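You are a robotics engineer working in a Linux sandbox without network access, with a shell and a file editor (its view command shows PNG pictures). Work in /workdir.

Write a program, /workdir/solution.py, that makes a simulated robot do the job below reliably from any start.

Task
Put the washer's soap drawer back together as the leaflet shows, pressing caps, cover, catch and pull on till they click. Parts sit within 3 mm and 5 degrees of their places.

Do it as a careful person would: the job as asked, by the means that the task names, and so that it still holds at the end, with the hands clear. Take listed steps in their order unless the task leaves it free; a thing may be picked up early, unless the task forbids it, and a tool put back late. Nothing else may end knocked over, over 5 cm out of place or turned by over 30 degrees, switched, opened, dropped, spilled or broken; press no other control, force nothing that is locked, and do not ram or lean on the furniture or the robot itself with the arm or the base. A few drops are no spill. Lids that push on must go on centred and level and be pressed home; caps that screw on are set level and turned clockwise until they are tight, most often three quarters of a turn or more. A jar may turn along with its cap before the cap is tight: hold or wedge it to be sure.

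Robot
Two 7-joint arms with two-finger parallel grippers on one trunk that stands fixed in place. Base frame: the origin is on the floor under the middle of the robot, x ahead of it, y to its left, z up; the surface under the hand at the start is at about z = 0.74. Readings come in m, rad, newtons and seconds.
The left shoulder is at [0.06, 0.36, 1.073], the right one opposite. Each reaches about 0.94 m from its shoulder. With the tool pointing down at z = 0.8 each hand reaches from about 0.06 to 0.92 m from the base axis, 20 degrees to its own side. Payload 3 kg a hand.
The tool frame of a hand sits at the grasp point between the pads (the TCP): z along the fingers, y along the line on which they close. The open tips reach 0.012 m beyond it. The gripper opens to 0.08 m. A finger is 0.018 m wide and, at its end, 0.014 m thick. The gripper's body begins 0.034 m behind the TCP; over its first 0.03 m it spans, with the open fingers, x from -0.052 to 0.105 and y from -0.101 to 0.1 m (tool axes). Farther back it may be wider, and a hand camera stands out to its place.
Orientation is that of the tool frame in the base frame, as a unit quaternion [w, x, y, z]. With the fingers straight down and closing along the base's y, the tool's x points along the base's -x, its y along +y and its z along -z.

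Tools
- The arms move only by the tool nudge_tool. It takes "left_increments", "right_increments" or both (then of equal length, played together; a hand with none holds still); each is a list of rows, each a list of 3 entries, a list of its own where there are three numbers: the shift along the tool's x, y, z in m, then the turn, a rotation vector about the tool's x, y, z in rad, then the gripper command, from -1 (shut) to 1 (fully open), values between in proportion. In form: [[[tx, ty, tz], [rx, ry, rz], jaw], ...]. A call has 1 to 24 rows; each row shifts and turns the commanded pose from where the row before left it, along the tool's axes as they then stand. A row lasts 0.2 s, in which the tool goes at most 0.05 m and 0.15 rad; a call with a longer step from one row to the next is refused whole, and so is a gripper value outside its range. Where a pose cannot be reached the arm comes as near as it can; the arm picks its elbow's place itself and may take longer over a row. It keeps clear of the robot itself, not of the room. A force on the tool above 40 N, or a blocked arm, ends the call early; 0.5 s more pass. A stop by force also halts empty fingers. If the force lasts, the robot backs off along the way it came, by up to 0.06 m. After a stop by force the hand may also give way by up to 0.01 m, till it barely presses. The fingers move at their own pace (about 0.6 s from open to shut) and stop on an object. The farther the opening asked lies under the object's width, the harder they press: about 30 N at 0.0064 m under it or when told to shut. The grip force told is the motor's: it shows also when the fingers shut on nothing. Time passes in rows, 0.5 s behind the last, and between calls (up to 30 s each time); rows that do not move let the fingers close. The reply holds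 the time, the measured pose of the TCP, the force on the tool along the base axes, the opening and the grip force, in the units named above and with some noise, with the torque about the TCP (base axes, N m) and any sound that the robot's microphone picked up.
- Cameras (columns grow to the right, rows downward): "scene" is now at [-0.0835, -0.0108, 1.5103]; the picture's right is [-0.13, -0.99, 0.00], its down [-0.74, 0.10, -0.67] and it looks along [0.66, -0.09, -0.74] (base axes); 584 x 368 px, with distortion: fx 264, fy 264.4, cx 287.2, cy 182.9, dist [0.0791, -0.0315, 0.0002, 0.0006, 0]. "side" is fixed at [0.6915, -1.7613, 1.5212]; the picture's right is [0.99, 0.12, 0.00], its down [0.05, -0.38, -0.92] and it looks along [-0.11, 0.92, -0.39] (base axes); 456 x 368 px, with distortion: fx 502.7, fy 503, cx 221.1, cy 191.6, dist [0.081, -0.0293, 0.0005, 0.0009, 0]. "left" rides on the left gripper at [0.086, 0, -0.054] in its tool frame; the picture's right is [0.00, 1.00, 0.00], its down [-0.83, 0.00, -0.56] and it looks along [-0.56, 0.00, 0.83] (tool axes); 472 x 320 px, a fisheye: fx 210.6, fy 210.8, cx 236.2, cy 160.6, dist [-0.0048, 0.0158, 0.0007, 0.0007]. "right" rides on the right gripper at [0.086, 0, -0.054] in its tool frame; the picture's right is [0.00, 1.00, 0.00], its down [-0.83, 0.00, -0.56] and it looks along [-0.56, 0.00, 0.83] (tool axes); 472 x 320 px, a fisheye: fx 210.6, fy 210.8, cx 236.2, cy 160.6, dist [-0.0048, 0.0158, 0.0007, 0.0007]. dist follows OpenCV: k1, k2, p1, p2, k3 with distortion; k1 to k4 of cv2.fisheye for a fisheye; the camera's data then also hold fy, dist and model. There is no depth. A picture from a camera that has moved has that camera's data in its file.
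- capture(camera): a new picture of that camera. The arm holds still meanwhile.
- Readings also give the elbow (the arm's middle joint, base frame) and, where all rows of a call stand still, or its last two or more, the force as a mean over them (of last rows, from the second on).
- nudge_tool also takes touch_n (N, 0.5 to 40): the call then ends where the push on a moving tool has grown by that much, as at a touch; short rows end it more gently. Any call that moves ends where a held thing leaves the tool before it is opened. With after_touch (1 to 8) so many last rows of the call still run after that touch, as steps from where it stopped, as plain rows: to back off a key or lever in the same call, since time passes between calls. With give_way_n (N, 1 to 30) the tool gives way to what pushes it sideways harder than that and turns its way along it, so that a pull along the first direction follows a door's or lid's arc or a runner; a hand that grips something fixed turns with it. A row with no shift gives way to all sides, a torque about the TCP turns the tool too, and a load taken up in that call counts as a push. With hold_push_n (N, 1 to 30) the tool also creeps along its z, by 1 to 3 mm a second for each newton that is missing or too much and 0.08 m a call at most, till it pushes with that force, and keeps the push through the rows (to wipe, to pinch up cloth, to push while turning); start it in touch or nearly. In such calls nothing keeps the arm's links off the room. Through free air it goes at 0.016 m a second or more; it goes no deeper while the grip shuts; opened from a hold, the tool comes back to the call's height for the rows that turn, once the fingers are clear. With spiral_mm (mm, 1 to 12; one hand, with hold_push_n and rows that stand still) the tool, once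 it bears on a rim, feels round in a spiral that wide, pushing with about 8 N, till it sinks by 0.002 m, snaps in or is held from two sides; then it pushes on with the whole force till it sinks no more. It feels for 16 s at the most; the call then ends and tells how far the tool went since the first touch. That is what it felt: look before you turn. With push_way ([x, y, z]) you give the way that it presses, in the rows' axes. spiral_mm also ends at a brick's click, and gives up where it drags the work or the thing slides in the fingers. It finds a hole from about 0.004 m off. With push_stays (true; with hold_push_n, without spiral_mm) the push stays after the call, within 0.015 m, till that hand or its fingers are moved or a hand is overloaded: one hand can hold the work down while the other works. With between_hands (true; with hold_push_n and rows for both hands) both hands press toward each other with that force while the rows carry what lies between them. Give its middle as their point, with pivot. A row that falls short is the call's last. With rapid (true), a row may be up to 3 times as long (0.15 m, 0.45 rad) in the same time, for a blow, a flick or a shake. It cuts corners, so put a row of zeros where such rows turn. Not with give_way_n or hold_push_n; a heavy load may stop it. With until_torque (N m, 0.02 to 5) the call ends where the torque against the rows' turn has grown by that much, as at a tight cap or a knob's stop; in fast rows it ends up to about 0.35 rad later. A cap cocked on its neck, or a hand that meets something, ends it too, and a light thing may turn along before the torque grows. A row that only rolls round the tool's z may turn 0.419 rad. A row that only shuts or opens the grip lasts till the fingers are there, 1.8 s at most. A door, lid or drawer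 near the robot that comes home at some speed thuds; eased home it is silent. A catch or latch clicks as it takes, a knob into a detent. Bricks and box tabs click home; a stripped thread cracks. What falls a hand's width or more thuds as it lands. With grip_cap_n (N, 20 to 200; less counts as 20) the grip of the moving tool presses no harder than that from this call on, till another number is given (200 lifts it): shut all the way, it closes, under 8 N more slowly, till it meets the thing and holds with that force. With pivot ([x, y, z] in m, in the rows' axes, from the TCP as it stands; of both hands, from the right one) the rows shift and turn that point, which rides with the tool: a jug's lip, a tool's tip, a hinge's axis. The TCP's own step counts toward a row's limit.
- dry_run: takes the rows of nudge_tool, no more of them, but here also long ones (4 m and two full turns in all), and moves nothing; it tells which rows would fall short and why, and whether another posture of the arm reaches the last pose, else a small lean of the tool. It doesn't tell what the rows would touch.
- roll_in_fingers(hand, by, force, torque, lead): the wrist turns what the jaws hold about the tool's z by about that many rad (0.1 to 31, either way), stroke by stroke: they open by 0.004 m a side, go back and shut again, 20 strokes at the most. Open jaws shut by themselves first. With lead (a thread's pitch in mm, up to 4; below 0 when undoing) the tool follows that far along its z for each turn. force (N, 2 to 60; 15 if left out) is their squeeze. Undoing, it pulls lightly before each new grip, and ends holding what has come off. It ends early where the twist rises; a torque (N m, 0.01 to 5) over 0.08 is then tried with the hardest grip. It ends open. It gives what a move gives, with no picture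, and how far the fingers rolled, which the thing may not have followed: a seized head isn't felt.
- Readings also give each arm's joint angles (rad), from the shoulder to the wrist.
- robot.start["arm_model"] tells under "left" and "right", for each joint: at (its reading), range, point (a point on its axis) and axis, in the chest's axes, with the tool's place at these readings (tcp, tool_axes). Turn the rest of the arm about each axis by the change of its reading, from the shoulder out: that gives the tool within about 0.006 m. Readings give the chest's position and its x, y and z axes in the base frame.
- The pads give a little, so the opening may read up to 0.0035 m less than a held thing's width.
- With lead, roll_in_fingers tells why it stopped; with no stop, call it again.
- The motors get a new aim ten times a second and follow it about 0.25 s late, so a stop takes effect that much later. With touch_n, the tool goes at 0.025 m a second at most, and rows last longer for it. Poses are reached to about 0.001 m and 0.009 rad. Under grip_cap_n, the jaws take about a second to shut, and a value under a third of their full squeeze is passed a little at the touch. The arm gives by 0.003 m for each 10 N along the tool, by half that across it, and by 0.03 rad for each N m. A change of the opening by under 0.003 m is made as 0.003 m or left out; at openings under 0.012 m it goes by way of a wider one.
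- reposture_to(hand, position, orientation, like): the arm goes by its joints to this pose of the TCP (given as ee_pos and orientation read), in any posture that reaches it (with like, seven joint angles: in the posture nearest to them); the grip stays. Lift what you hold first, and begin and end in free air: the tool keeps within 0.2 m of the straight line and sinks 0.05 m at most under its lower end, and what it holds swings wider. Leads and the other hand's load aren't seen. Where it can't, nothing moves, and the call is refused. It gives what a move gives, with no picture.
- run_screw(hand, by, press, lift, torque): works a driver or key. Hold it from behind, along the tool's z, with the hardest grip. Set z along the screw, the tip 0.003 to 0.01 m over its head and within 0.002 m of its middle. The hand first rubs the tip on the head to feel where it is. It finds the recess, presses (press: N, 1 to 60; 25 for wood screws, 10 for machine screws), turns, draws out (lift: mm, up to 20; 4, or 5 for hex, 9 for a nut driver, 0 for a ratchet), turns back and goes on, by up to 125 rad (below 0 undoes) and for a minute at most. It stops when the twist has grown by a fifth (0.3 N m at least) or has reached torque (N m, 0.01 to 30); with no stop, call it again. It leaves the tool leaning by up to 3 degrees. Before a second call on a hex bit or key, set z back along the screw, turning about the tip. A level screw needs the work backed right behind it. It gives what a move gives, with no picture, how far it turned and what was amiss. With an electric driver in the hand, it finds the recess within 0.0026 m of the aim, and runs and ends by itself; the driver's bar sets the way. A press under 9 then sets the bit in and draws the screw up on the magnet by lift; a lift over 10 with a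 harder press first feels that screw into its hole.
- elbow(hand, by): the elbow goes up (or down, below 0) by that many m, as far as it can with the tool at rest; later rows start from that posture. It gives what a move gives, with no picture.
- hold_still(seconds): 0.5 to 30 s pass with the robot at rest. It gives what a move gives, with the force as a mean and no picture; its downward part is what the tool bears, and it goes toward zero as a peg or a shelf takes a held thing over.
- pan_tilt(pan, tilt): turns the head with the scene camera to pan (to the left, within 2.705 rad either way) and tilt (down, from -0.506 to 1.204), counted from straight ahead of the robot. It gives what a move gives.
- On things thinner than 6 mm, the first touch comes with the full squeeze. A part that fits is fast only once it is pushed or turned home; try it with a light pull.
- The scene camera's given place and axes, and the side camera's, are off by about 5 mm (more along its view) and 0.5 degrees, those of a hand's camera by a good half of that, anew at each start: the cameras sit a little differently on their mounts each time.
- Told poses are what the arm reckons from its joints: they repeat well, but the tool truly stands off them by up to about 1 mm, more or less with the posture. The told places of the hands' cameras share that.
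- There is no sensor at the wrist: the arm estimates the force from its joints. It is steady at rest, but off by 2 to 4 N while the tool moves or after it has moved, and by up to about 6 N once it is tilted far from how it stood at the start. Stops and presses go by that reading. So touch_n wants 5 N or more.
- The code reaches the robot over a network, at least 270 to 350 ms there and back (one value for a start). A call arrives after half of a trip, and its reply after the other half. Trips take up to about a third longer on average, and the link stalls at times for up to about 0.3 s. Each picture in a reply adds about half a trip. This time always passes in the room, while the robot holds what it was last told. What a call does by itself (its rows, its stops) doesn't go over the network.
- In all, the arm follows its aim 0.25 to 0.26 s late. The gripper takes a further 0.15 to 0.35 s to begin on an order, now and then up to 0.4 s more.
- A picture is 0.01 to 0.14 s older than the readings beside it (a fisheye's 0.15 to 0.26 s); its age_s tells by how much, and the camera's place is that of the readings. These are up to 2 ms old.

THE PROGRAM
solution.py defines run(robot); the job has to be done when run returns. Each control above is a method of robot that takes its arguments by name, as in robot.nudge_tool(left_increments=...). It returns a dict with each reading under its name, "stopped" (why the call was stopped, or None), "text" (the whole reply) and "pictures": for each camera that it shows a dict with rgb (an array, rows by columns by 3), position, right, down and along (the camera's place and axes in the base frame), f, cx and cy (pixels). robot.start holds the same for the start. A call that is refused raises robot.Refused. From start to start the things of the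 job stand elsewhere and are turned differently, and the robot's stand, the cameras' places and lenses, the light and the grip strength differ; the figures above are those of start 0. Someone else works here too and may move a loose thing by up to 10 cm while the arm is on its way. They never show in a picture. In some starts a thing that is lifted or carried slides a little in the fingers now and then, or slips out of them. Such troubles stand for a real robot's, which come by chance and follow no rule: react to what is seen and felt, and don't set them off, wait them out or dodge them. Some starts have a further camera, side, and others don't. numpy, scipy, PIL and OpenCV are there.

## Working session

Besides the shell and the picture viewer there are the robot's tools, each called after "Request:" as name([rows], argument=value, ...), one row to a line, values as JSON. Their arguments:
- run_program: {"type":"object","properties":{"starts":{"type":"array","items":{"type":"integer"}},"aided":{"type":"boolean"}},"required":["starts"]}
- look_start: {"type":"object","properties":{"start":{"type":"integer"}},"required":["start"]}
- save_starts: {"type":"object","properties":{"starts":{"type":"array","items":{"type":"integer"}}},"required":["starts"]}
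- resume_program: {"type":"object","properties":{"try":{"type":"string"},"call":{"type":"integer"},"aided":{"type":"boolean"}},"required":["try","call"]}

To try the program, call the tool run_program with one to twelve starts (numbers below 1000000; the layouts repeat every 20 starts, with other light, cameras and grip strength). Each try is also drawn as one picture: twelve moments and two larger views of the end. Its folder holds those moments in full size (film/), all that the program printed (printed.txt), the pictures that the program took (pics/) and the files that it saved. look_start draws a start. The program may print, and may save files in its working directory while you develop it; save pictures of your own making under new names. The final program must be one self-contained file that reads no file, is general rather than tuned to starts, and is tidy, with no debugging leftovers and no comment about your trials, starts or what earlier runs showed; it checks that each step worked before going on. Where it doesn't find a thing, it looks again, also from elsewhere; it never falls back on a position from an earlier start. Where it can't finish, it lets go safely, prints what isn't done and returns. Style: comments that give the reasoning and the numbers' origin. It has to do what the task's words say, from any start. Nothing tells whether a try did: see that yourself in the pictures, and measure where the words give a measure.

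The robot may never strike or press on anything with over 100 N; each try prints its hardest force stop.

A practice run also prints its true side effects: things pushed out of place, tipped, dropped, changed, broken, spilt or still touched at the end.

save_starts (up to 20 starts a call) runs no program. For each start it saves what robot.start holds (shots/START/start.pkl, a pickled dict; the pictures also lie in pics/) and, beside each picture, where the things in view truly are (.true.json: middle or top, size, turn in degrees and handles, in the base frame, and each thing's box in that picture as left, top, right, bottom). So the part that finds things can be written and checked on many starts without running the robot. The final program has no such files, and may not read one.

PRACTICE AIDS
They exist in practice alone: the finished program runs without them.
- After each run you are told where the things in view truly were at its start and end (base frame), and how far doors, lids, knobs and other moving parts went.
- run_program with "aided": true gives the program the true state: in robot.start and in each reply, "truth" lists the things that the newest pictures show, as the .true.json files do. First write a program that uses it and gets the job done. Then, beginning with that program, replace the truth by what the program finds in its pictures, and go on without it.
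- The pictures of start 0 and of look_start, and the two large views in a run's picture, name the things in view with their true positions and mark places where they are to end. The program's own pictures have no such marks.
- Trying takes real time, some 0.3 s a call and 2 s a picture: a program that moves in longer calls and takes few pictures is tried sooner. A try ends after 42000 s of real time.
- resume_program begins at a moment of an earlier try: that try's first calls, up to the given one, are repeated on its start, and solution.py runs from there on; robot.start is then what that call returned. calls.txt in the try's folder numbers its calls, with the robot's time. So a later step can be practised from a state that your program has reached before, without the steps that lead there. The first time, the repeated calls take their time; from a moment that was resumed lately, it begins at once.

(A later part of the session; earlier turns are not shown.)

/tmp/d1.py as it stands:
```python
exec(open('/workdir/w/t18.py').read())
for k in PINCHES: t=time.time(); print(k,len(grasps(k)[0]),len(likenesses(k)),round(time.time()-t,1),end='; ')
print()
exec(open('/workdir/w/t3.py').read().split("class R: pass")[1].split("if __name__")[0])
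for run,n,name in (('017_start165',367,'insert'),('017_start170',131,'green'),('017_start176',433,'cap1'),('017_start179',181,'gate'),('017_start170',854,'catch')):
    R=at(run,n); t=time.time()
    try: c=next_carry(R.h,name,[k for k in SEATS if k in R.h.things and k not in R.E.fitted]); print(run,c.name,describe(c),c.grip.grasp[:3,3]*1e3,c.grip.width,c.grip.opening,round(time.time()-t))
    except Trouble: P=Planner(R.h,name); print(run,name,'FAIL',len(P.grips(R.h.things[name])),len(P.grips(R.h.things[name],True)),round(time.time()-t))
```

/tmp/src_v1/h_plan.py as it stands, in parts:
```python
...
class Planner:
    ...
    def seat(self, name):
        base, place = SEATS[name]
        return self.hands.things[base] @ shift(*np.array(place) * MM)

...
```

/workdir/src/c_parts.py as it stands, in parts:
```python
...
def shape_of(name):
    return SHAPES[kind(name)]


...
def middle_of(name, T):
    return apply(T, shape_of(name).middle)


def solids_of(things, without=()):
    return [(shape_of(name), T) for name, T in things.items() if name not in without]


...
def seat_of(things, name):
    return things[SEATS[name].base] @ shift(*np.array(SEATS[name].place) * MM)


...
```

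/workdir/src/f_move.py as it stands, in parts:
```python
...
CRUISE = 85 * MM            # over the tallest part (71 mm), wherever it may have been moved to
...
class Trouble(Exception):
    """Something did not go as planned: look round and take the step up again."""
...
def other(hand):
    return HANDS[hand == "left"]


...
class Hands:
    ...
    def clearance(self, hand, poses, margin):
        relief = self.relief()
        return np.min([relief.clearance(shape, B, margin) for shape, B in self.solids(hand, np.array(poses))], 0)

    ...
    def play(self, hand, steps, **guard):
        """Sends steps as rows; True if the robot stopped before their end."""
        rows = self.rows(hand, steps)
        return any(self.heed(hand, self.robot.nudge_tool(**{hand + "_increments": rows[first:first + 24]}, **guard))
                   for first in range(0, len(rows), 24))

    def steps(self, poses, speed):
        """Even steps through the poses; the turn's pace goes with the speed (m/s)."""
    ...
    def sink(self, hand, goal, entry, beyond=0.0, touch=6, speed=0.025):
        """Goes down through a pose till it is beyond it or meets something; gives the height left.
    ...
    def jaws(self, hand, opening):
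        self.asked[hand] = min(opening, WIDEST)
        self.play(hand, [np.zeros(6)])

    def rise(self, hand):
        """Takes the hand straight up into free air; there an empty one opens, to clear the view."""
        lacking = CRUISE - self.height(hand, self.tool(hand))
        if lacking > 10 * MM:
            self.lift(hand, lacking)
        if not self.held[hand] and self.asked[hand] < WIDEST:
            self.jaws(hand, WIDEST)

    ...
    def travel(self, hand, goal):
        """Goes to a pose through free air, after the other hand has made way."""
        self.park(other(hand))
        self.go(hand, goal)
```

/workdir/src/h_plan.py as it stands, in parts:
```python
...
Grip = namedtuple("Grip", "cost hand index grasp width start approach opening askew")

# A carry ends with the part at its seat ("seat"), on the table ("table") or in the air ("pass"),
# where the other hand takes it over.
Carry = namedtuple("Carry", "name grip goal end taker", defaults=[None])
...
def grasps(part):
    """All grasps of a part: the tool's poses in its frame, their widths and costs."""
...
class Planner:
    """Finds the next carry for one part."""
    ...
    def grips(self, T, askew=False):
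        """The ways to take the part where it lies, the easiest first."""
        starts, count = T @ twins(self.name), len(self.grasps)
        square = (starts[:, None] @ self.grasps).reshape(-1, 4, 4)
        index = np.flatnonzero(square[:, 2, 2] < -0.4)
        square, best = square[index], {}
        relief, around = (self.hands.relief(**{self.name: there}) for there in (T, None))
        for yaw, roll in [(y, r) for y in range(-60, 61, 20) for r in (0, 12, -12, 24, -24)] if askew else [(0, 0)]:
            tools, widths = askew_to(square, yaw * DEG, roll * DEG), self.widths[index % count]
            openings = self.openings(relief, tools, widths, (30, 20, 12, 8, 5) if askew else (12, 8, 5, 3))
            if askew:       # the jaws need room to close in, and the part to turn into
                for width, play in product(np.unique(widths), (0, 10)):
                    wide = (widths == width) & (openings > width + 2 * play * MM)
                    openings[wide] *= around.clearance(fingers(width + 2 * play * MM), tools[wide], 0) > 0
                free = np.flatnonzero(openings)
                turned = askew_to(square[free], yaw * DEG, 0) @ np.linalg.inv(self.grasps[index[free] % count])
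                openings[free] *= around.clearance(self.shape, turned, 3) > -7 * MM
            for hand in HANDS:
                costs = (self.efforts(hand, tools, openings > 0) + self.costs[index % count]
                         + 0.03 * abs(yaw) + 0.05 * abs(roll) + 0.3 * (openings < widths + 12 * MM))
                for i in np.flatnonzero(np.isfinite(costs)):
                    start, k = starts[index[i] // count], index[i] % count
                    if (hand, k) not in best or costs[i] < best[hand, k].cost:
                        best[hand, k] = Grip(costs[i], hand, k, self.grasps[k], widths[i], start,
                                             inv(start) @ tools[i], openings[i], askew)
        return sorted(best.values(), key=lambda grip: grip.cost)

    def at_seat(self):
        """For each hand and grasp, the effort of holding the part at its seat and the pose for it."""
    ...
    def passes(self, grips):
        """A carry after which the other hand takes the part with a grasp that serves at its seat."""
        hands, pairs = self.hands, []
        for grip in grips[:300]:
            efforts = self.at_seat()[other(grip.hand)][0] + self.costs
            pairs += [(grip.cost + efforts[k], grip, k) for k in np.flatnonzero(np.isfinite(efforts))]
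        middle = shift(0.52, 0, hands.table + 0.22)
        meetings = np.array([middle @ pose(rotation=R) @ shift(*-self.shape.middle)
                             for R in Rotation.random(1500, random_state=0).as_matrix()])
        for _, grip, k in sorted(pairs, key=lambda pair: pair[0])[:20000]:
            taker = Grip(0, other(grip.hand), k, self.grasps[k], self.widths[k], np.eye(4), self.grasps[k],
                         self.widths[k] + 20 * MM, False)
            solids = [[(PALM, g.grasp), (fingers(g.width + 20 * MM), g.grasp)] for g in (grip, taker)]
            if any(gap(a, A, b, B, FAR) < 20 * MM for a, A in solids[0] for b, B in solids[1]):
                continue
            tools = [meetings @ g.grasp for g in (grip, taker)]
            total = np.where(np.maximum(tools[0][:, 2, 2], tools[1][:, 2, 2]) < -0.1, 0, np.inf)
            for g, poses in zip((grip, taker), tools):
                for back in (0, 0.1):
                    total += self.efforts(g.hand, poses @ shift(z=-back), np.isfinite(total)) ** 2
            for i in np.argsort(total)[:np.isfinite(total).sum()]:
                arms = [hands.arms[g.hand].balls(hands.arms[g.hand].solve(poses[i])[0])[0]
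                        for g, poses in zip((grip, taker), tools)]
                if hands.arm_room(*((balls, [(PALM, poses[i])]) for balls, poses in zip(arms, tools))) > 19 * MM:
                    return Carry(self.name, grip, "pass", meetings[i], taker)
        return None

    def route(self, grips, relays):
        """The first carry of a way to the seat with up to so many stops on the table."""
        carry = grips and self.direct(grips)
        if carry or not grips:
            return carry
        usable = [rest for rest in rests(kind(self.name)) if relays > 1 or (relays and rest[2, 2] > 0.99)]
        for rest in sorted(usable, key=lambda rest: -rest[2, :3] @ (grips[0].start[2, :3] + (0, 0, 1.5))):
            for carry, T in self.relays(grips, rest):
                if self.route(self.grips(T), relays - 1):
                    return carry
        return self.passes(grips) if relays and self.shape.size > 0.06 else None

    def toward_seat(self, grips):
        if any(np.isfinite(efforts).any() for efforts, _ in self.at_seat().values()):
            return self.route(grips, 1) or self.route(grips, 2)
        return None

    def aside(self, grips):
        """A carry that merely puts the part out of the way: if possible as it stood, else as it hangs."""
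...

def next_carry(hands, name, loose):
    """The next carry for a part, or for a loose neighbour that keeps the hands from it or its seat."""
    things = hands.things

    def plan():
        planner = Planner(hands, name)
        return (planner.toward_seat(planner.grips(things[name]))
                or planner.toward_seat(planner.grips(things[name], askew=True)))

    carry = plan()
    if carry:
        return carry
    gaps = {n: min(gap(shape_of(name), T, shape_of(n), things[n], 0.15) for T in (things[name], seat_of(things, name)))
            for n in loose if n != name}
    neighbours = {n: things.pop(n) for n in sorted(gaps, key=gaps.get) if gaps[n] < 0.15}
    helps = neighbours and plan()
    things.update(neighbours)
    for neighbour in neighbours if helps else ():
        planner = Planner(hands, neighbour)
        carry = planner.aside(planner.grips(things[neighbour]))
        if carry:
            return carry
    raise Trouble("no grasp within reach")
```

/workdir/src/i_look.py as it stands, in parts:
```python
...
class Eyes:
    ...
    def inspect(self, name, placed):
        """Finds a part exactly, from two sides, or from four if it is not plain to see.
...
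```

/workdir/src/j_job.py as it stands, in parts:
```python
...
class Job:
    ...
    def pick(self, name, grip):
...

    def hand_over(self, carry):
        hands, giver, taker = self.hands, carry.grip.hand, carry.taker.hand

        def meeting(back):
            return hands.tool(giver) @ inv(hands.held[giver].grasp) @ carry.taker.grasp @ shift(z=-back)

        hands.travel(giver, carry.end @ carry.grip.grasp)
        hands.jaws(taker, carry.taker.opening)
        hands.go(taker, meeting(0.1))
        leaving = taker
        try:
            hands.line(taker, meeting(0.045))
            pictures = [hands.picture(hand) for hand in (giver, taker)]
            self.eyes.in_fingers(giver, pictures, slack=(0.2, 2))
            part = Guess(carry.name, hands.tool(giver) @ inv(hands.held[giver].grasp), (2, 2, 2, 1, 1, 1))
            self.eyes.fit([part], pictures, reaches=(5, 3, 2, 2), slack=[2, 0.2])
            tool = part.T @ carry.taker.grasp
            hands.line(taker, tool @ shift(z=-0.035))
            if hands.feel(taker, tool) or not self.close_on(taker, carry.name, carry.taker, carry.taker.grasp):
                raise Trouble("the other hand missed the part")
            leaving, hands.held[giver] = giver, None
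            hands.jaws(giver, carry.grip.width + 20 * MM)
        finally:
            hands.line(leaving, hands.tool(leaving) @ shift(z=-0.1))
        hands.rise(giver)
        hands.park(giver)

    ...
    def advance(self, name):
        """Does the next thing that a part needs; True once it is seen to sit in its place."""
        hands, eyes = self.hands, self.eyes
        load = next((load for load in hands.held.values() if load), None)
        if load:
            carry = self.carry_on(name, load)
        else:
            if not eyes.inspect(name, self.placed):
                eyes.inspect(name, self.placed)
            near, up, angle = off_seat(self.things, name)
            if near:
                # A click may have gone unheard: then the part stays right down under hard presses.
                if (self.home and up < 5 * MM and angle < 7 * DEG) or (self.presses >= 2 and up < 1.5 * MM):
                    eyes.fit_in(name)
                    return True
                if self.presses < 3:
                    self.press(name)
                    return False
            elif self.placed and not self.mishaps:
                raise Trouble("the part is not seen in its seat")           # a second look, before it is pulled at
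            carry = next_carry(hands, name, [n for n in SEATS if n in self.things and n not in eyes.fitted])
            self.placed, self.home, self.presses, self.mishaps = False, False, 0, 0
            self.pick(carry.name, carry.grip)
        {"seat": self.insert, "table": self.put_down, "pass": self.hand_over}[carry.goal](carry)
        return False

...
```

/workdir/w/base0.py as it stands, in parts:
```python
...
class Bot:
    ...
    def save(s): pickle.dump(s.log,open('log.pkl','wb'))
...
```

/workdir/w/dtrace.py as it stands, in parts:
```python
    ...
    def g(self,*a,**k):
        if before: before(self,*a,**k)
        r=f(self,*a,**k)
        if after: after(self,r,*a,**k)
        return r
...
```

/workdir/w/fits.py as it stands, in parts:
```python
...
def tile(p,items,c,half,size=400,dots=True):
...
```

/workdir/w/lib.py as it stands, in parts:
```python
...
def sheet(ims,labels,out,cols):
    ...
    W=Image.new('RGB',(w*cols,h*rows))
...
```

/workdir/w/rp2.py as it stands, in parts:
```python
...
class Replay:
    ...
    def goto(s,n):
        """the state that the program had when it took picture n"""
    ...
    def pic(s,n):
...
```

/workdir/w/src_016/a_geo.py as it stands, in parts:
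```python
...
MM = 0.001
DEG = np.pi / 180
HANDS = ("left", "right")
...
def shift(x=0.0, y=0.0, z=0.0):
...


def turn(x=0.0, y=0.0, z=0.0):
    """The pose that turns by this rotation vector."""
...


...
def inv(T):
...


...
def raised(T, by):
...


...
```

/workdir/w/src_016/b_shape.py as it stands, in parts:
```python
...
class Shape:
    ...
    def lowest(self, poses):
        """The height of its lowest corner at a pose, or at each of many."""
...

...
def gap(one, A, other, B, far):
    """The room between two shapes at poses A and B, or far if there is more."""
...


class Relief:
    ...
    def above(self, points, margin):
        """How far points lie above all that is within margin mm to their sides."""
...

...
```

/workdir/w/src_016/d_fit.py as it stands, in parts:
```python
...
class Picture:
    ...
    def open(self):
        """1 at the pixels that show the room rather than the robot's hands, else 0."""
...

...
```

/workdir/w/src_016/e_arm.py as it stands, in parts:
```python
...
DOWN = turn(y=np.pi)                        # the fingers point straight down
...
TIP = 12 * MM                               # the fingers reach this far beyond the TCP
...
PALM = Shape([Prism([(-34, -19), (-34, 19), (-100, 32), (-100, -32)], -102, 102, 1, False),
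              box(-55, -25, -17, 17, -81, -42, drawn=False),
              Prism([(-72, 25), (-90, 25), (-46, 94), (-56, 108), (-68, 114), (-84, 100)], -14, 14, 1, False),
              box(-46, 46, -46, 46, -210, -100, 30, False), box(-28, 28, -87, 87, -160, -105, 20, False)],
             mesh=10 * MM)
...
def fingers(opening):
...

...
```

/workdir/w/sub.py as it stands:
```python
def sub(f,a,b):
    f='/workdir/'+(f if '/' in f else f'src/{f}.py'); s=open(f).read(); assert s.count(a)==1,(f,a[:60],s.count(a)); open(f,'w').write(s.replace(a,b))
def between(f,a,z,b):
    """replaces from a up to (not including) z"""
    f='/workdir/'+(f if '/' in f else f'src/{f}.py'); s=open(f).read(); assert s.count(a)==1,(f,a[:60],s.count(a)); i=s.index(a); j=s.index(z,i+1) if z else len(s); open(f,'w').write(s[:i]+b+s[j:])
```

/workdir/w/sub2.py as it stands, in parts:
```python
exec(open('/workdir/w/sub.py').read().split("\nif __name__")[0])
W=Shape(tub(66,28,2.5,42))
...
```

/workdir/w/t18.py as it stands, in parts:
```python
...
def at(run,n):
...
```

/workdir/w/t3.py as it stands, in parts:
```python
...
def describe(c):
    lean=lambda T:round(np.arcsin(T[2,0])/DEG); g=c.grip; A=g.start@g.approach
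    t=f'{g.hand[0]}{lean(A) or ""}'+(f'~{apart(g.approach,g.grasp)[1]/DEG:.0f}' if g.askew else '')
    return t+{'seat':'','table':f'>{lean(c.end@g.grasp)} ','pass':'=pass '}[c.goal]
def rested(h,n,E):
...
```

```bash
cd /workdir && cp -r src w/src_017b && cat > /tmp/e.py <<'EOF'
exec(open('/workdir/w/sub.py').read())
between('h_plan','''        """A carry after which the other hand takes''','''        middle = shift(0.52''','''        """A carry after which the other hand holds the part fit for its seat, or else to stand it up."""
        hands, pairs = self.hands, []
        upright = np.where(self.grasps[:, 2, 2] < -0.75, 10, np.inf)
        palms = (self.grasps @ shift(z=-67 * MM))[:, :3, 3]
        for grip in grips[:300]:
            efforts = np.minimum(self.at_seat()[other(grip.hand)][0], upright) + self.costs
            efforts[np.linalg.norm(palms - palms[grip.index], axis=1) < 0.12] = np.inf
            pairs += [(grip.cost + efforts[k], grip, k) for k in np.flatnonzero(np.isfinite(efforts))]
''')
sub('h_plan','''key=lambda pair: pair[0])[:20000]:''','''key=lambda pair: pair[0]):''')
sub('h_plan','''

def next_carry(hands, name, loose):
    """The next carry for a part, or for a loose neighbour that keeps the hands from it or its seat."""
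    things = hands.things

    def plan():
        planner = Planner(hands, name)
''','''
    def dragging(self, T):
        """A carry that draws a hemmed-in part 8 cm into the open, under the tips of the shut fingers."""
        relief, top = self.hands.relief(**{self.name: None}), middle_of(self.name, T)
        top[2] -= self.hands.relief().above(top, 3)
        tools = np.array([shift(*top) @ turn(z=yaw * DEG) @ turn(x=roll * DEG, y=pitch * DEG) @ DOWN @ shift(z=-TIP)
                          for yaw in range(0, 360, 15) for pitch in (0, 15, -15, 30) for roll in (0, 12, -12)])
        slides = [[shift(*far * turn(z=heading * DEG)[:3, 0]) for far in np.arange(0, 81, 8) * MM]
                  for heading in range(0, 360, 30)]
        ends = [slide[-1] @ T for slide in slides]
        rooms = np.min([[gap(self.shape, end, shape, B, 0.1) for end in ends]
                        for shape, B in solids_of(self.hands.things, [self.name])], 0)
        for i in np.argsort(-rooms)[:np.sum(rooms > 25 * MM)]:
            if relief.clearance(self.shape, np.array(slides[i][1:]) @ T, 0).min() < -2 * MM:
                continue
            room = np.min([relief.clearance(shape, slide @ tools, 2) for slide in slides[i] for shape in (PALM, fingers(0))], 0)
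            efforts = np.array([sum(self.efforts(hand, slide @ tools, room > 0) for slide in slides[i][::10]) for hand in HANDS])
            if np.isfinite(efforts).any():
                side, k = np.unravel_index(np.argmin(efforts), efforts.shape)
                touch = inv(T) @ tools[k]
                return Carry(self.name, Grip(0, HANDS[side], None, touch, 0, T, touch, 0, False), "drag", ends[i])
        return None


def next_carry(hands, name, loose):
    """The next carry for a part, or for a loose neighbour that keeps the hands from it or its seat.

    Failing both, a part that lies hemmed in is merely brought into the open.
    """
    things = hands.things

    def plan():
        planner = Planner(hands, name)
''')
sub('h_plan','''            return carry
    raise Trouble("no grasp within reach")''','''            return carry
    planner = Planner(hands, name)
    carry = (planner.aside(planner.grips(things[name])) or planner.aside(planner.grips(things[name], askew=True))
             or planner.dragging(things[name]))
    if not carry:
        raise Trouble("no grasp within reach")
    return carry''')
sub('h_plan','''# A carry ends with the part at its seat ("seat"), on the table ("table") or in the air ("pass"),
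# where the other hand takes it over.''','''# A carry ends with the part at its seat ("seat"), on the table ("table", or "drag" if it is not
# lifted) or in the air ("pass"), where the other hand takes it over.''')
sub('j_job','''    def hand_over(self, carry):''','''    def drag(self, carry):
        """Draws a part over the table; the pads grip it better than the table does."""
        hands, hand = self.hands, carry.grip.hand
        tool = carry.grip.start @ carry.grip.grasp
        hands.travel(hand, raised(tool, CRUISE))
        hands.jaws(hand, 0)
        if hands.sink(hand, tool, 8 * MM, 6 * MM, touch=5) > 12 * MM:
            raise Trouble("the fingers met something")
        goal = carry.end @ inv(carry.grip.start) @ hands.tool(hand)
        hands.play(hand, hands.steps([hands.tool(hand), goal], 0.03), hold_push_n=7)
        self.things[carry.name] = carry.end
        hands.rise(hand)

    def hand_over(self, carry):''')
sub('j_job','''            self.pick(carry.name, carry.grip)
        {"seat": self.insert, "table": self.put_down, "pass": self.hand_over}[carry.goal](carry)''','''            if carry.goal != "drag":
                self.pick(carry.name, carry.grip)
        {"seat": self.insert, "table": self.put_down, "drag": self.drag, "pass": self.hand_over}[carry.goal](carry)''')
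sub('w/t3.py',"'pass':'=pass '","'pass':'=pass ','drag':'=drag '")
EOF
python3 /tmp/e.py && cat w/dtrace.py && sed -i 's/^for k in PINCHES.*$//' /tmp/d1.py && time python3 /tmp/d1.py
```

```text
T0=time.time(); _infs=[0]; _fits=[]; _J=[None]
def _wrap(cls,name,after=None,before=None):
    f=getattr(cls,name)
    def g(self,*a,**k):
        if before: before(self,*a,**k)
        r=f(self,*a,**k)
        if after: after(self,r,*a,**k)
        return r
    setattr(cls,name,g)
def _n(): return _J[0].robot.n
def _truth(name,T):
    """error against the newest truth, where there is one"""
    Us=[true_pose(t) for t in _J[0].robot.truth if NAMES.get(t['name'])==kind(name)]
    if not Us: return ''
    m=shape_of(name).middle; d=min((apply(T,m)-apply(U,m) for U in Us),key=np.linalg.norm)
    return f'err {np.round(d*1e3,1)}'
def _after_fit(self,r,guesses,pictures,**how):
    import sys
    who=sys._getframe(2).f_code.co_name
    if who=='in_fingers': _infs[0]=max(_infs[0],guesses[0].support)
    if who in('judge','in_fingers') or (who=='relate' and len(guesses)==1): return
    for g in guesses:
        say(f'  [{_n()}] {who} fit',g.name,'moved',np.round(step_between(g.prior,g.T)*S6,1),'sup',g.found/(g.sought+1e-9),g.sought.astype(int),_truth(g.name,g.T))
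    _keep([(g.name,g.T) for g in guesses],pictures)
def _keep(items,pictures):
    h=_J[0].hands
    _fits.append(dict(n=_n(),items=items,pics=[(p.n,p.hand,p.camera.copy()) for p in pictures],things=dict(h.things),mounts=dict(h.mounts),table=h.table))
_wrap(Eyes,'fit',_after_fit)
_snaps={}
def _after_pic(self,r,hand):
    r.n=self.robot.n; h,e=self,_J[0].eyes
    _snaps[r.n]=dict(things=dict(h.things),held={k:v and (v.name,tuple(v.grip),v.grasp) for k,v in h.held.items()},asked=dict(h.asked),table=h.table,mounts=dict(h.mounts),fitted=dict(e.fitted),facing=e.facing)
_wrap(Hands,'picture',_after_pic)
_best={}
def _after_judge(self,r,name,T,pictures,spread=None,wary=True): _best.setdefault(name,[]).append(r)
_wrap(Eyes,'judge',_after_judge)
def _merits(name):
    L=[s for s in _best.pop(name,[]) if s.T is not None]; T=_J[0].things.get(name)
    if T is None: return 'LOST %.2f'%max([s.merit for s in L]+[0])
    near=lambda s:apart(s.T@shift(*shape_of(name).middle),T@shift(*shape_of(name).middle))[0]<0.005 and s.T[:3,2]@T[:3,2]>0.95 and (len(twins(name))>1 or s.T[:3,0]@T[:3,0]>0.9)
    return '%.2f/%.2f'%(max([s.merit for s in L if near(s)]+[0]),max([s.merit for s in L if not near(s)]+[0]))
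def _after_rec(self,r,names,pictures):
    say(f'[{_n()}] survey',' '.join(f'{n}:{_merits(n)}' for n in names))
_wrap(Eyes,'recognise',_after_rec)
def _before_near(self,name,pictures,enough=0): self._pics=pictures; self._was=self.things[name]
_wrap(Eyes,'nearby',before=_before_near)
_wrap(Eyes,'inspect',before=lambda self,name,placed:_best.pop(name,None))
_wrap(Eyes,'recheck',before=lambda self,name,T,pictures,wary=True:setattr(self,'_pics',pictures))
_wrap(Eyes,'locate_body',before=lambda self,p:_best.pop('body',None))
def _after_fallen(self,r,name,pictures): say(f'  [{_n()}] HUNT {name} {r.merit:.2f}',r.T is not None and f'up {r.T[2,:3]} z {(middle_of(name,r.T)[2]-self.hands.table)*1e3:.0f} '+_truth(name,r.T),f't={time.time()-T0:.0f}')
_wrap(Eyes,'fallen',_after_fallen)
_accept=Eyes.accept
def _acc(self,name,s):
    pictures=self._pics; was=self.things[name]
    _keep([(name,s.T if s.T is not None else was)],pictures)
    _accept(self,name,s); T=s.T
    say(f'  [{_n()}] locate {name} {_merits(name)} moved {np.linalg.norm(middle_of(name,T)-middle_of(name,was))*1e3:.1f} up {T[2,:3]}',_truth(name,T))
    if name in SEATS and SEATS[name].base in self.things:
        o=off_seat(self.things,name)
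        if o.near: say(f'  [{_n()}] at seat up {o.up*1e3:.1f} {o.angle/DEG:.1f}° clicked {_J[0].home} presses {_J[0].presses}')
Eyes.accept=_acc
def _after_inf(self,r,hand,pictures,slack=None):
    l=self.hands.held[hand]; T=self.hands.tool(hand)@inv(l.grasp); _keep([(l.name,T)],pictures)
    say(f'  [{_n()}] in fingers {_infs[0]:.2f} off nominal',np.round(step_between(l.grasp,l.grip.grasp)*S6,1),_truth(l.name,T))
_wrap(Eyes,'in_fingers',_after_inf,lambda *a,**k:_infs.__setitem__(0,0))
def _after_cal(self,r): say('  mounts',*[np.round(step_between(np.eye(4),m)*S6,2) for m in self.hands.mounts.values()],'table %.4f'%self.hands.table)
_wrap(Eyes,'calibrate',_after_cal)
def _after_watch(self,r,hand,name,T,d):
    if not r: say('  NO OBSERVER')
_wrap(Eyes,'watch',_after_watch)
def _after_sink(self,r,hand,goal,entry,beyond=0,**k):
    say(f'  [{_n()}] sink left {r*1e3:.1f} xy',np.round((self.tool(hand)-goal)[:2,3]*1e3,1),'stop' if self.state['stopped'] else '')
_wrap(Hands,'sink',_after_sink)
def _after_close(self,r,hand,name,grip,grasp): say(f'  [{_n()}] close {r} {self.hands.opening(hand)*1e3:.1f} of {grip.width*1e3:.1f}')
_wrap(Job,'close_on',_after_close)
def _say_carry(self,c):
    lean=lambda T:round(np.arcsin(np.clip(T[2,0],-1,1))/DEG); g=c.grip
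    say(f'[{_n()}] CARRY {c.name} {g.hand} pitch {lean(g.start@g.approach)}>{lean(c.end@g.grasp)} {c.goal} askew {g.askew} width {g.width*1e3:.0f} open {g.opening*1e3:.0f} t={time.time()-T0:.0f}')
for _m in('insert','put_down','hand_over'): _wrap(Job,_m,before=_say_carry)
_wrap(Job,'press',before=lambda self,name:say(f'[{_n()}] PRESS {name}'))
_wrap(Job,'pick',before=lambda self,name,g:say(f'[{_n()}] pick {name}'))
_wrap(Job,'fit_part',lambda self,r,name:say(f'[{_n()}] {"DONE" if r else "FAILED"} {name} t={time.time()-T0:.0f}'))
def _trouble(self,msg):
    import sys
    f=sys._getframe(1); L=[]
    while f and len(L)<7:
        if f.f_code.co_name!='g': L.append(f.f_code.co_name)
        f=f.f_back
    say(f'[{_n()}] TROUBLE {msg} in','<'.join(L[:4])); Exception.__init__(self,msg)
Trouble.__init__=_trouble
_states=[]
def _before_adv(self,name):
    h,e=self.hands,self.eyes
    _states.append(dict(n=_n(),name=name,things=dict(h.things),held={k:v and (v.name,tuple(v.grip),v.grasp) for k,v in h.held.items()},asked=dict(h.asked),table=h.table,mounts=dict(h.mounts),fitted=dict(e.fitted),facing=e.facing,clicked=self.home,presses=self.presses))
_wrap(Job,'advance',before=_before_adv)
_init=Job.__init__
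def _job_init(self,robot):
    _init(self,robot); _J[0]=self
Job.__init__=_job_init
_run=run
def run(robot):
    spy=Spy(robot)
    try: _run(spy)
    except Exception: say(traceback.format_exc()); print('CRASH')
    say('end',spy.n,round(time.time()-T0))
    import resource; say('memory',resource.getrusage(0).ru_maxrss//1024)
    pickle.dump({'fits':_fits,'states':_states,'snaps':_snaps},spy.file); spy.file.close()

017_start165 insert l=pass  [-50.   31.5  21. ] 0.042 0.066 3
017_start170 green FAIL 0 0 6
017_start176 cap1 l-15>0  [14.24  1.94 13.5 ] 0.027 0.043 6
017_start179 gate FAIL 0 0 5
017_start170 catch FAIL 0 0 7
real	0m29.408s
user	0m33.888s
sys	0m0.725s
```

```bash
cd /workdir && sed -i "s/for _m in('insert','put_down','hand_over')/for _m in('insert','put_down','hand_over','drag')/" w/dtrace.py && python3 w/t18.py 017_start170:131:green 017_start179:181:gate 017_start170:854:catch
```

```text
017_start170:131:green [0.58 0.19 0.75] up [-1.    0.01  0.01] err [-1.02 -0.52  3.5 ]
017_start179:181:gate [0.53 0.1  0.77] up [-0.51 -0.86  0.01] err [ 0.56 -0.78 -0.33]
017_start170:854:catch [0.53 0.1  0.76] up [-1.    0.08  0.04] err [-0.36 -1.27 -0.3 ]
```

View /workdir/w/m.png

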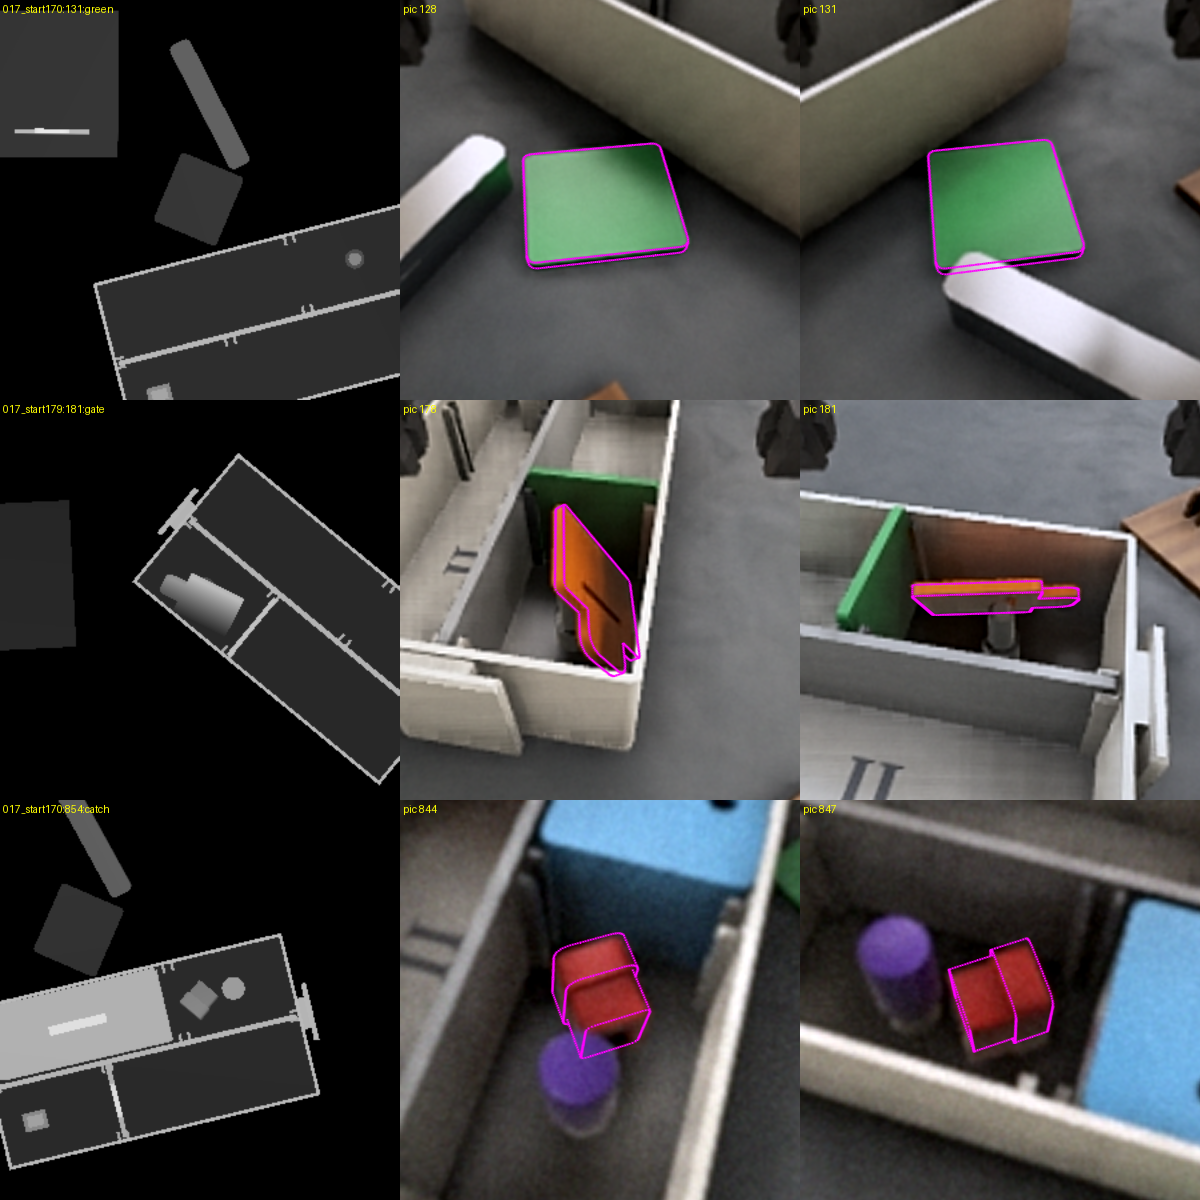

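```bash
cd /workdir && cat > /tmp/e.py <<'EOF'
exec(open('/workdir/w/sub.py').read())
sub('h_plan','''                free = np.flatnonzero(openings)
                turned''','''            if yaw:
                free = np.flatnonzero(openings)
                turned''')
EOF
python3 /tmp/e.py; cat > /tmp/d2.py <<'EOF'
exec(open('/workdir/w/t18.py').read())
R=at('017_start179',181); P=Planner(R.h,'gate'); g=P.grips(R.h.things['gate'],True); print(len(g),[(x.hand,x.opening) for x in g[:3]])
R=at('017_start170',131); self=P=Planner(R.h,'green'); T=R.h.things['green']; print(P.shape.lowest(T)-R.h.table)
relief, top = self.hands.relief(**{self.name: None}), middle_of(self.name, T)
top[2] -= self.hands.relief().above(top, 3)
tools = np.array([shift(*top) @ turn(z=yaw * DEG) @ turn(x=roll * DEG, y=pitch * DEG) @ DOWN @ shift(z=-TIP)
                  for yaw in range(0, 360, 15) for pitch in (0, 15, -15, 30) for roll in (0, 12, -12)])
slides = [[shift(*far * turn(z=heading * DEG)[:3, 0]) for far in np.arange(0, 81, 8) * MM] for heading in range(0, 360, 30)]
for s in slides:
    print(round(min(gap(self.shape,s[-1]@T,sh,B,0.1) for sh,B in solids_of(R.h.things,['green']))*1e3), relief.clearance(self.shape, np.array(s[1:]) @ T, 0).min()*1e3, [(np.min([relief.clearance(shape, slide @ tools, 2) for slide in s],0)>0).sum() for shape in (PALM,fingers(0))])
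EOF
python3 /tmp/d2.py
```

```text
92 [('left', np.float64(0.0196)), ('left', np.float64(0.0196)), ('left', np.float64(0.0196))]
0.0042413073859068895
-6 -17.97717497017186 [np.int64(55), np.int64(0)]
-2 -17.614222311408785 [np.int64(38), np.int64(251)]
-3 -40.41631242721405 [np.int64(16), np.int64(10)]
-2 -3.627174970171858 [np.int64(25), np.int64(259)]
-1 -48.688838028989124 [np.int64(29), np.int64(75)]
-1 -48.85869261409311 [np.int64(24), np.int64(0)]
-2 -48.80182903660364 [np.int64(24), np.int64(0)]
-1 -48.80182903660364 [np.int64(24), np.int64(0)]
-1 -48.80182903660364 [np.int64(24), np.int64(0)]
-1 -48.58883802898912 [np.int64(78), np.int64(50)]
0 -18.205449884256247 [np.int64(88), np.int64(0)]
-6 -18.205449884256247 [np.int64(77), np.int64(0)]
```

```bash
cd /workdir && cat > /tmp/e.py <<'EOF'
exec(open('/workdir/w/sub.py').read())
between('h_plan','''    def dragging(self, T):''',None,'''    def dragging(self, T):
        """A carry that draws a hemmed-in part into the open, under the tips of the shut fingers."""
        hands = self.hands
        relief, top = hands.relief(**{self.name: None}), middle_of(self.name, T)
        top[2] -= hands.relief().above(top, 3)
        tools = np.array([shift(*top) @ turn(z=yaw * DEG) @ turn(x=roll * DEG, y=pitch * DEG) @ DOWN @ shift(z=-TIP)
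                          for yaw in range(0, 360, 15) for pitch in (0, 15, -15, 30) for roll in (0, 12, -12)])
        slides = [np.array([shift(*step) for step in np.linspace(0, far * turn(z=heading * DEG)[:3, 0], 11)])
                  for heading in range(0, 360, 15) for far in (0.04, 0.08)]
        rooms = np.min([[gap(self.shape, slide[-1] @ T, shape, B, 0.1) for slide in slides]
                        for shape, B in solids_of(hands.things, [self.name])], 0)
        for slide in [slides[i] for i in np.argsort(-rooms) if rooms[i] > 15 * MM]:
            if relief.clearance(self.shape, slide[2:] @ T, 0).min() < -2 * MM:
                continue
            free = np.min([relief.clearance(shape, B @ tools, 2) for B in slide for shape in (PALM, fingers(0))], 0) > 0
            efforts = np.array([sum(self.efforts(hand, B @ tools, free) for B in slide[::10]) for hand in HANDS])
            if np.isfinite(efforts).any():
                side, i = np.unravel_index(np.argmin(efforts), efforts.shape)
                touch = inv(T) @ tools[i]
                return Carry(self.name, Grip(0, HANDS[side], None, touch, 0, T, touch, 0, False), "drag", slide[-1] @ T)
        return None

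    def onward(self, T):
        return self.toward_seat(self.grips(T)) or self.toward_seat(self.grips(T, askew=True))

    def into_the_open(self, T):
        return self.aside(self.grips(T)) or self.aside(self.grips(T, askew=True)) or self.dragging(T)


def next_carry(hands, name, loose):
    """The next carry for a part, or for a loose neighbour that keeps the hands from it or its seat.

    A part that lies too hemmed in for a way to its seat is first brought into the open.
    """
    things, T = hands.things, hands.things[name]
    gaps = {n: min(gap(shape_of(name), B, shape_of(n), things[n], 0.15) for B in (T, seat_of(things, name)))
            for n in loose if n != name}
    for plan in (Planner.onward, Planner.into_the_open):
        carry = plan(Planner(hands, name), T)
        if carry:
            return carry
        neighbours = {n: things.pop(n) for n in sorted(gaps, key=gaps.get) if gaps[n] < 0.15}
        helps = neighbours and plan(Planner(hands, name), T)
        things.update(neighbours)
        for neighbour in neighbours if helps else ():
            planner = Planner(hands, neighbour)
            carry = planner.aside(planner.grips(things[neighbour]))
            if carry:
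                return carry
    raise Trouble("no grasp within reach")
''')
EOF
python3 /tmp/e.py; (time python3 /tmp/d1.py) 2>&1 | head -8; (python3 w/t3.py 0 1 2 3 4 5 6 7 8 9 > /tmp/a.txt &  python3 w/t3.py 10 11 12 13 14 15 16 17 18 19 > /tmp/b.txt; wait); cat /tmp/a.txt /tmp/b.txt | sed 's/([0-3]s)//g' | cut -c1-230
```

```text
017_start165 insert l=pass  [-50.   31.5  21. ] 0.042 0.066 3
017_start170 pull l>0  [ 0.  0. 27.] 0.017 0.041 7
017_start176 cap1 l-15>0  [14.24  1.94 13.5 ] 0.027 0.043 6
017_start179 gate l14~24=pass  [ 0.   24.38 22.91] 0.0036000000000000003 0.0196 2
017_start170 catch FAIL 0 0 8

real	0m28.494s
0 divider:l green:l gate:l insert:r cap1:l-25>55 l cap2:r-25>55 l cover:r catch:r panel:r pull:r
1 divider:l green:l gate:l insert:r cap1:r10>10 l-20>55 l(6s) cap2:r>0 l-20>55 l(7s) cover:r-5 catch:l panel:r pull:r
2 divider:l green:l gate:l insert:l cap1:l>0 l45>-35 r(8s) cap2:l40>40 r-20>55 r(6s) cover:r catch:r-5 panel:r pull:r
3 divider:l green:l gate:l insert:r cap1:r10>10 l-20>55 l(6s) cap2:r>0 l-20>55 l(8s) cover:r catch:r panel:r pull:r
4 divider:l green:l gate:l insert:r cap1:l>0 l-20>55 l(5s) cap2:l-25>55 l cover:r catch:r panel:r pull:r
5 divider:l green:l gate:l insert:l cap1:l-25>55 r cap2:r>0 l-20>55 r(9s) cover:r~40>0 r catch:l panel:r pull:r
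6 divider:l green:l gate:l insert:r cap1:l-25>55 l cap2:l5>5 l-20>55 l(7s) cover:r catch:l panel:r-5 pull:l
7 divider:r green:l gate:l insert:l cap1:l~40>0 l45>-35 l(15s) cap2:l>0 l45>-35 l(8s) cover:r catch:r panel:r pull:r
8 divider:l green:l gate:l insert:r cap1:l45>-35 l cap2:l>0 l-20>55 l(7s) cover:r catch:l panel:r pull:r
9 divider:l-5~24>-5 r(7s) green:l gate:l insert:r cap1:r45>-35 l cap2:l5>5 l-20>55 l(5s) cover:r catch:r panel:r pull:r10
10 divider:l green:l gate:l insert:r cap1:l>0 r45>-30 l(6s) cap2:l>0 l40>-35 l(6s) cover:r catch:r panel:l pull:l
11 divider:l green:l gate:l insert:l cap1:l>0 l45>-35 l(8s) cap2:l>0 l45>-35 l(7s) cover:r catch:l-5 panel:r pull:r~24>0 l(4s)
12 divider:r green:l gate:l insert:r5 cap1:l-25>55 l cap2:l-25>55 l cover:r catch:r panel:r pull:r
13 divider:l green:l gate:l insert:r cap1:l40>-35 l cap2:l>0 l-20>55 l(9s) cover:r catch:r panel:r pull:l
14 divider:l green:l gate:l insert:r cap1:l-5>-5 l45>-35 l(7s) cap2:l10>10 l45>-35 l(7s) cover:r-15>-15 r catch:l-5 panel:r pull:r
15 divider:l green:l gate:l insert:r cap1:r-25>55 l cap2:l-25>55 l cover:r catch:r panel:r5 pull:r~24>0 r
16 divider:l green:l gate:l insert:r cap1:l>0 l-20>55 l(9s) cap2:r-25>55 l cover:r catch:l panel:r pull:r
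17 divider:l green:l gate:l insert:r cap1:r-20>55 l cap2:l-20>55 l cover:r catch:r panel:r pull:r
18 divider:l green:l gate:l insert:l cap1:l>0 l45>-35 l(7s) cap2:l45>-35 l cover:l catch:l panel:r pull:r
19 divider:l green:l gate:l insert:r cap1:l-25>55 l cap2:r-25>55 l cover:r catch:r panel:r pull:l
```

```bash
cd /workdir && sed -i 's/sys._getframe(2)/sys._getframe(3)/' w/ddrop.py && cat w/t17.py && grep -n "\[455\]\|\[45[0-9]\]" runs/017_start168/out.txt | head -5; grep -n "\[15[0-9]\]" runs/017_start160/out.txt | head -5; (timeout 500 python3 w/t17.py 017_start168 cover 0 455 & timeout 500 python3 w/t17.py 017_start160 green 0 153; wait) 2>&1 | cut -c1-200 | tail
```

```text
"""replays an inspect with the logged pictures: RUN name placed n..."""
exec(open('/workdir/w/rp2.py').read())
R=Replay(sys.argv[1]); name=sys.argv[2]; ns=[int(a) for a in sys.argv[4:]]
R.goto(ns[0]); P=[R.pic(n) for n in ns]; R.E.look=lambda *a,**k:P.pop(0)
print(R.E.inspect(name,bool(int(sys.argv[3]))),R.err(ns[-1],name,R.h.things[name]),R.err(ns[-1],'body',R.h.things['body']),off_seat(R.h.things,name))
319:  [455] fit_body fit body moved [ 0.5  0.2 -0.2 -0.  -0.  -0.1] sup [0.85 0.8 ] [871 440] err [-2.2  0.2  0.8]
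320:  [455] fit_body fit body moved [-2.1  0.1 -0.2 -0.   0.  -0. ] sup [0.85 0.75] [869 449] err [-1.8  0.2  0.8]
321:  [455] fit_body fit body moved [ 3.2  0.2 -0.1 -0.  -0.  -0.1] sup [0.85 0.8 ] [883 438] err [-2.5  0.3  0.8]
322:  [455] fit_body fit body moved [ 0.4 -2.8 -0.1 -0.  -0.  -0.1] sup [0.85 0.79] [875 447] err [-2.2  0.3  0.8]
323:  [455] fit_body fit body moved [-0.4  2.6  0.1 -0.  -0.   0.1] sup [0.84 0.53] [876 439] err [-3.1 -0.2  1. ]
96:  [153] locate green 0.74/0.72 moved 5.9 up [0. 0. 1.] err [1.1 1.1 4.2]
97:[153] pick green
98:  [158] pick fit green moved [0.4 3.5 0.2 0.  0.5 0.1] sup [0.89] [164] err [-1.1 -1.6  4.4]
427:  [681] pick fit catch moved [-0.6  0.4 -0.  -0.1 -0.7  0. ] sup [0.96] [151] err [ 0.7 -1.  -0.9]
  File "/workdir/w/t17.py", line 5, in <module>
    print(R.E.inspect(name,bool(int(sys.argv[3]))),R.err(ns[-1],name,R.h.things[name]),R.err(ns[-1],'body',R.h.things['body']),off_seat(R.h.things,name))
          ~~~~~~~~~~~^^^^^^^^^^^^^^^^^^^^^^^^^^^^^
  File "/workdir/src/i_look.py", line 301, in inspect
    pictures = [self.look(name, lambda heading: 4 * np.sin(heading - along - quarter) ** 2, (50, 65), far)
                ~~~~~~~~~^^^^^^^^^^^^^^^^^^^^^^^^^^^^^^^^^^^^^^^^^^^^^^^^^^^^^^^^^^^^^^^^^^^^^^^^^^^^^^^^^
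  File "/workdir/w/t17.py", line 4, in <lambda>
    R.goto(ns[0]); P=[R.pic(n) for n in ns]; R.E.look=lambda *a,**k:P.pop(0)
                                                                    ~~~~~^^^
IndexError: pop from empty list
```

```bash
cd /workdir && cat > w/t19.py <<'EOF'
"""replays the inspect that ended at call n: RUN name n"""
exec(open('/workdir/w/rp2.py').read())
R=Replay(sys.argv[1]); name=sys.argv[2]; n=int(sys.argv[3])
f=[f for f in R.fits if f['n']==n and f['items'][0][0]==name][-1]; ns=[p[0] for p in f['pics']]
R.goto(ns[0]); P=[R.pic(k) for k in ns]; P+=P; R.E.look=lambda *a,**k:P.pop(0); t=time.time()
r=R.E.inspect(name,False); T=R.h.things[name]; print(ns,r,'was',f['items'][0][1][2,:3].round(2),'now',T[2,:3].round(2),round(time.time()-t))
c=middle_of(name,T); sheet([tile(R.pic(k),[(name,T)],c,0.02+0.6*shape_of(name).size) for k in ns[:2]],[str(k) for k in ns[:2]],f'w/m{sys.argv[4]}.png',2)
EOF
(python3 w/t19.py 017_start168 cover 455 1 & python3 w/t19.py 017_start160 green 153 2; wait) 2>&1 | tail -5; python3 -c "
from PIL import Image
a,b=Image.open('/workdir/w/m1.png'),Image.open('/workdir/w/m2.png'); m=Image.new('RGB',(a.width,a.height+b.height)); m.paste(a,(0,0)); m.paste(b,(0,a.height)); m.save('/workdir/w/m.png')"
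```

```text
[150, 153] True was [0. 0. 1.] now [ 0.   -1.    0.01] 1
[452, 455] True was [ 0.43 -0.03 -0.9 ] now [ 0.43 -0.03 -0.9 ] 2
```

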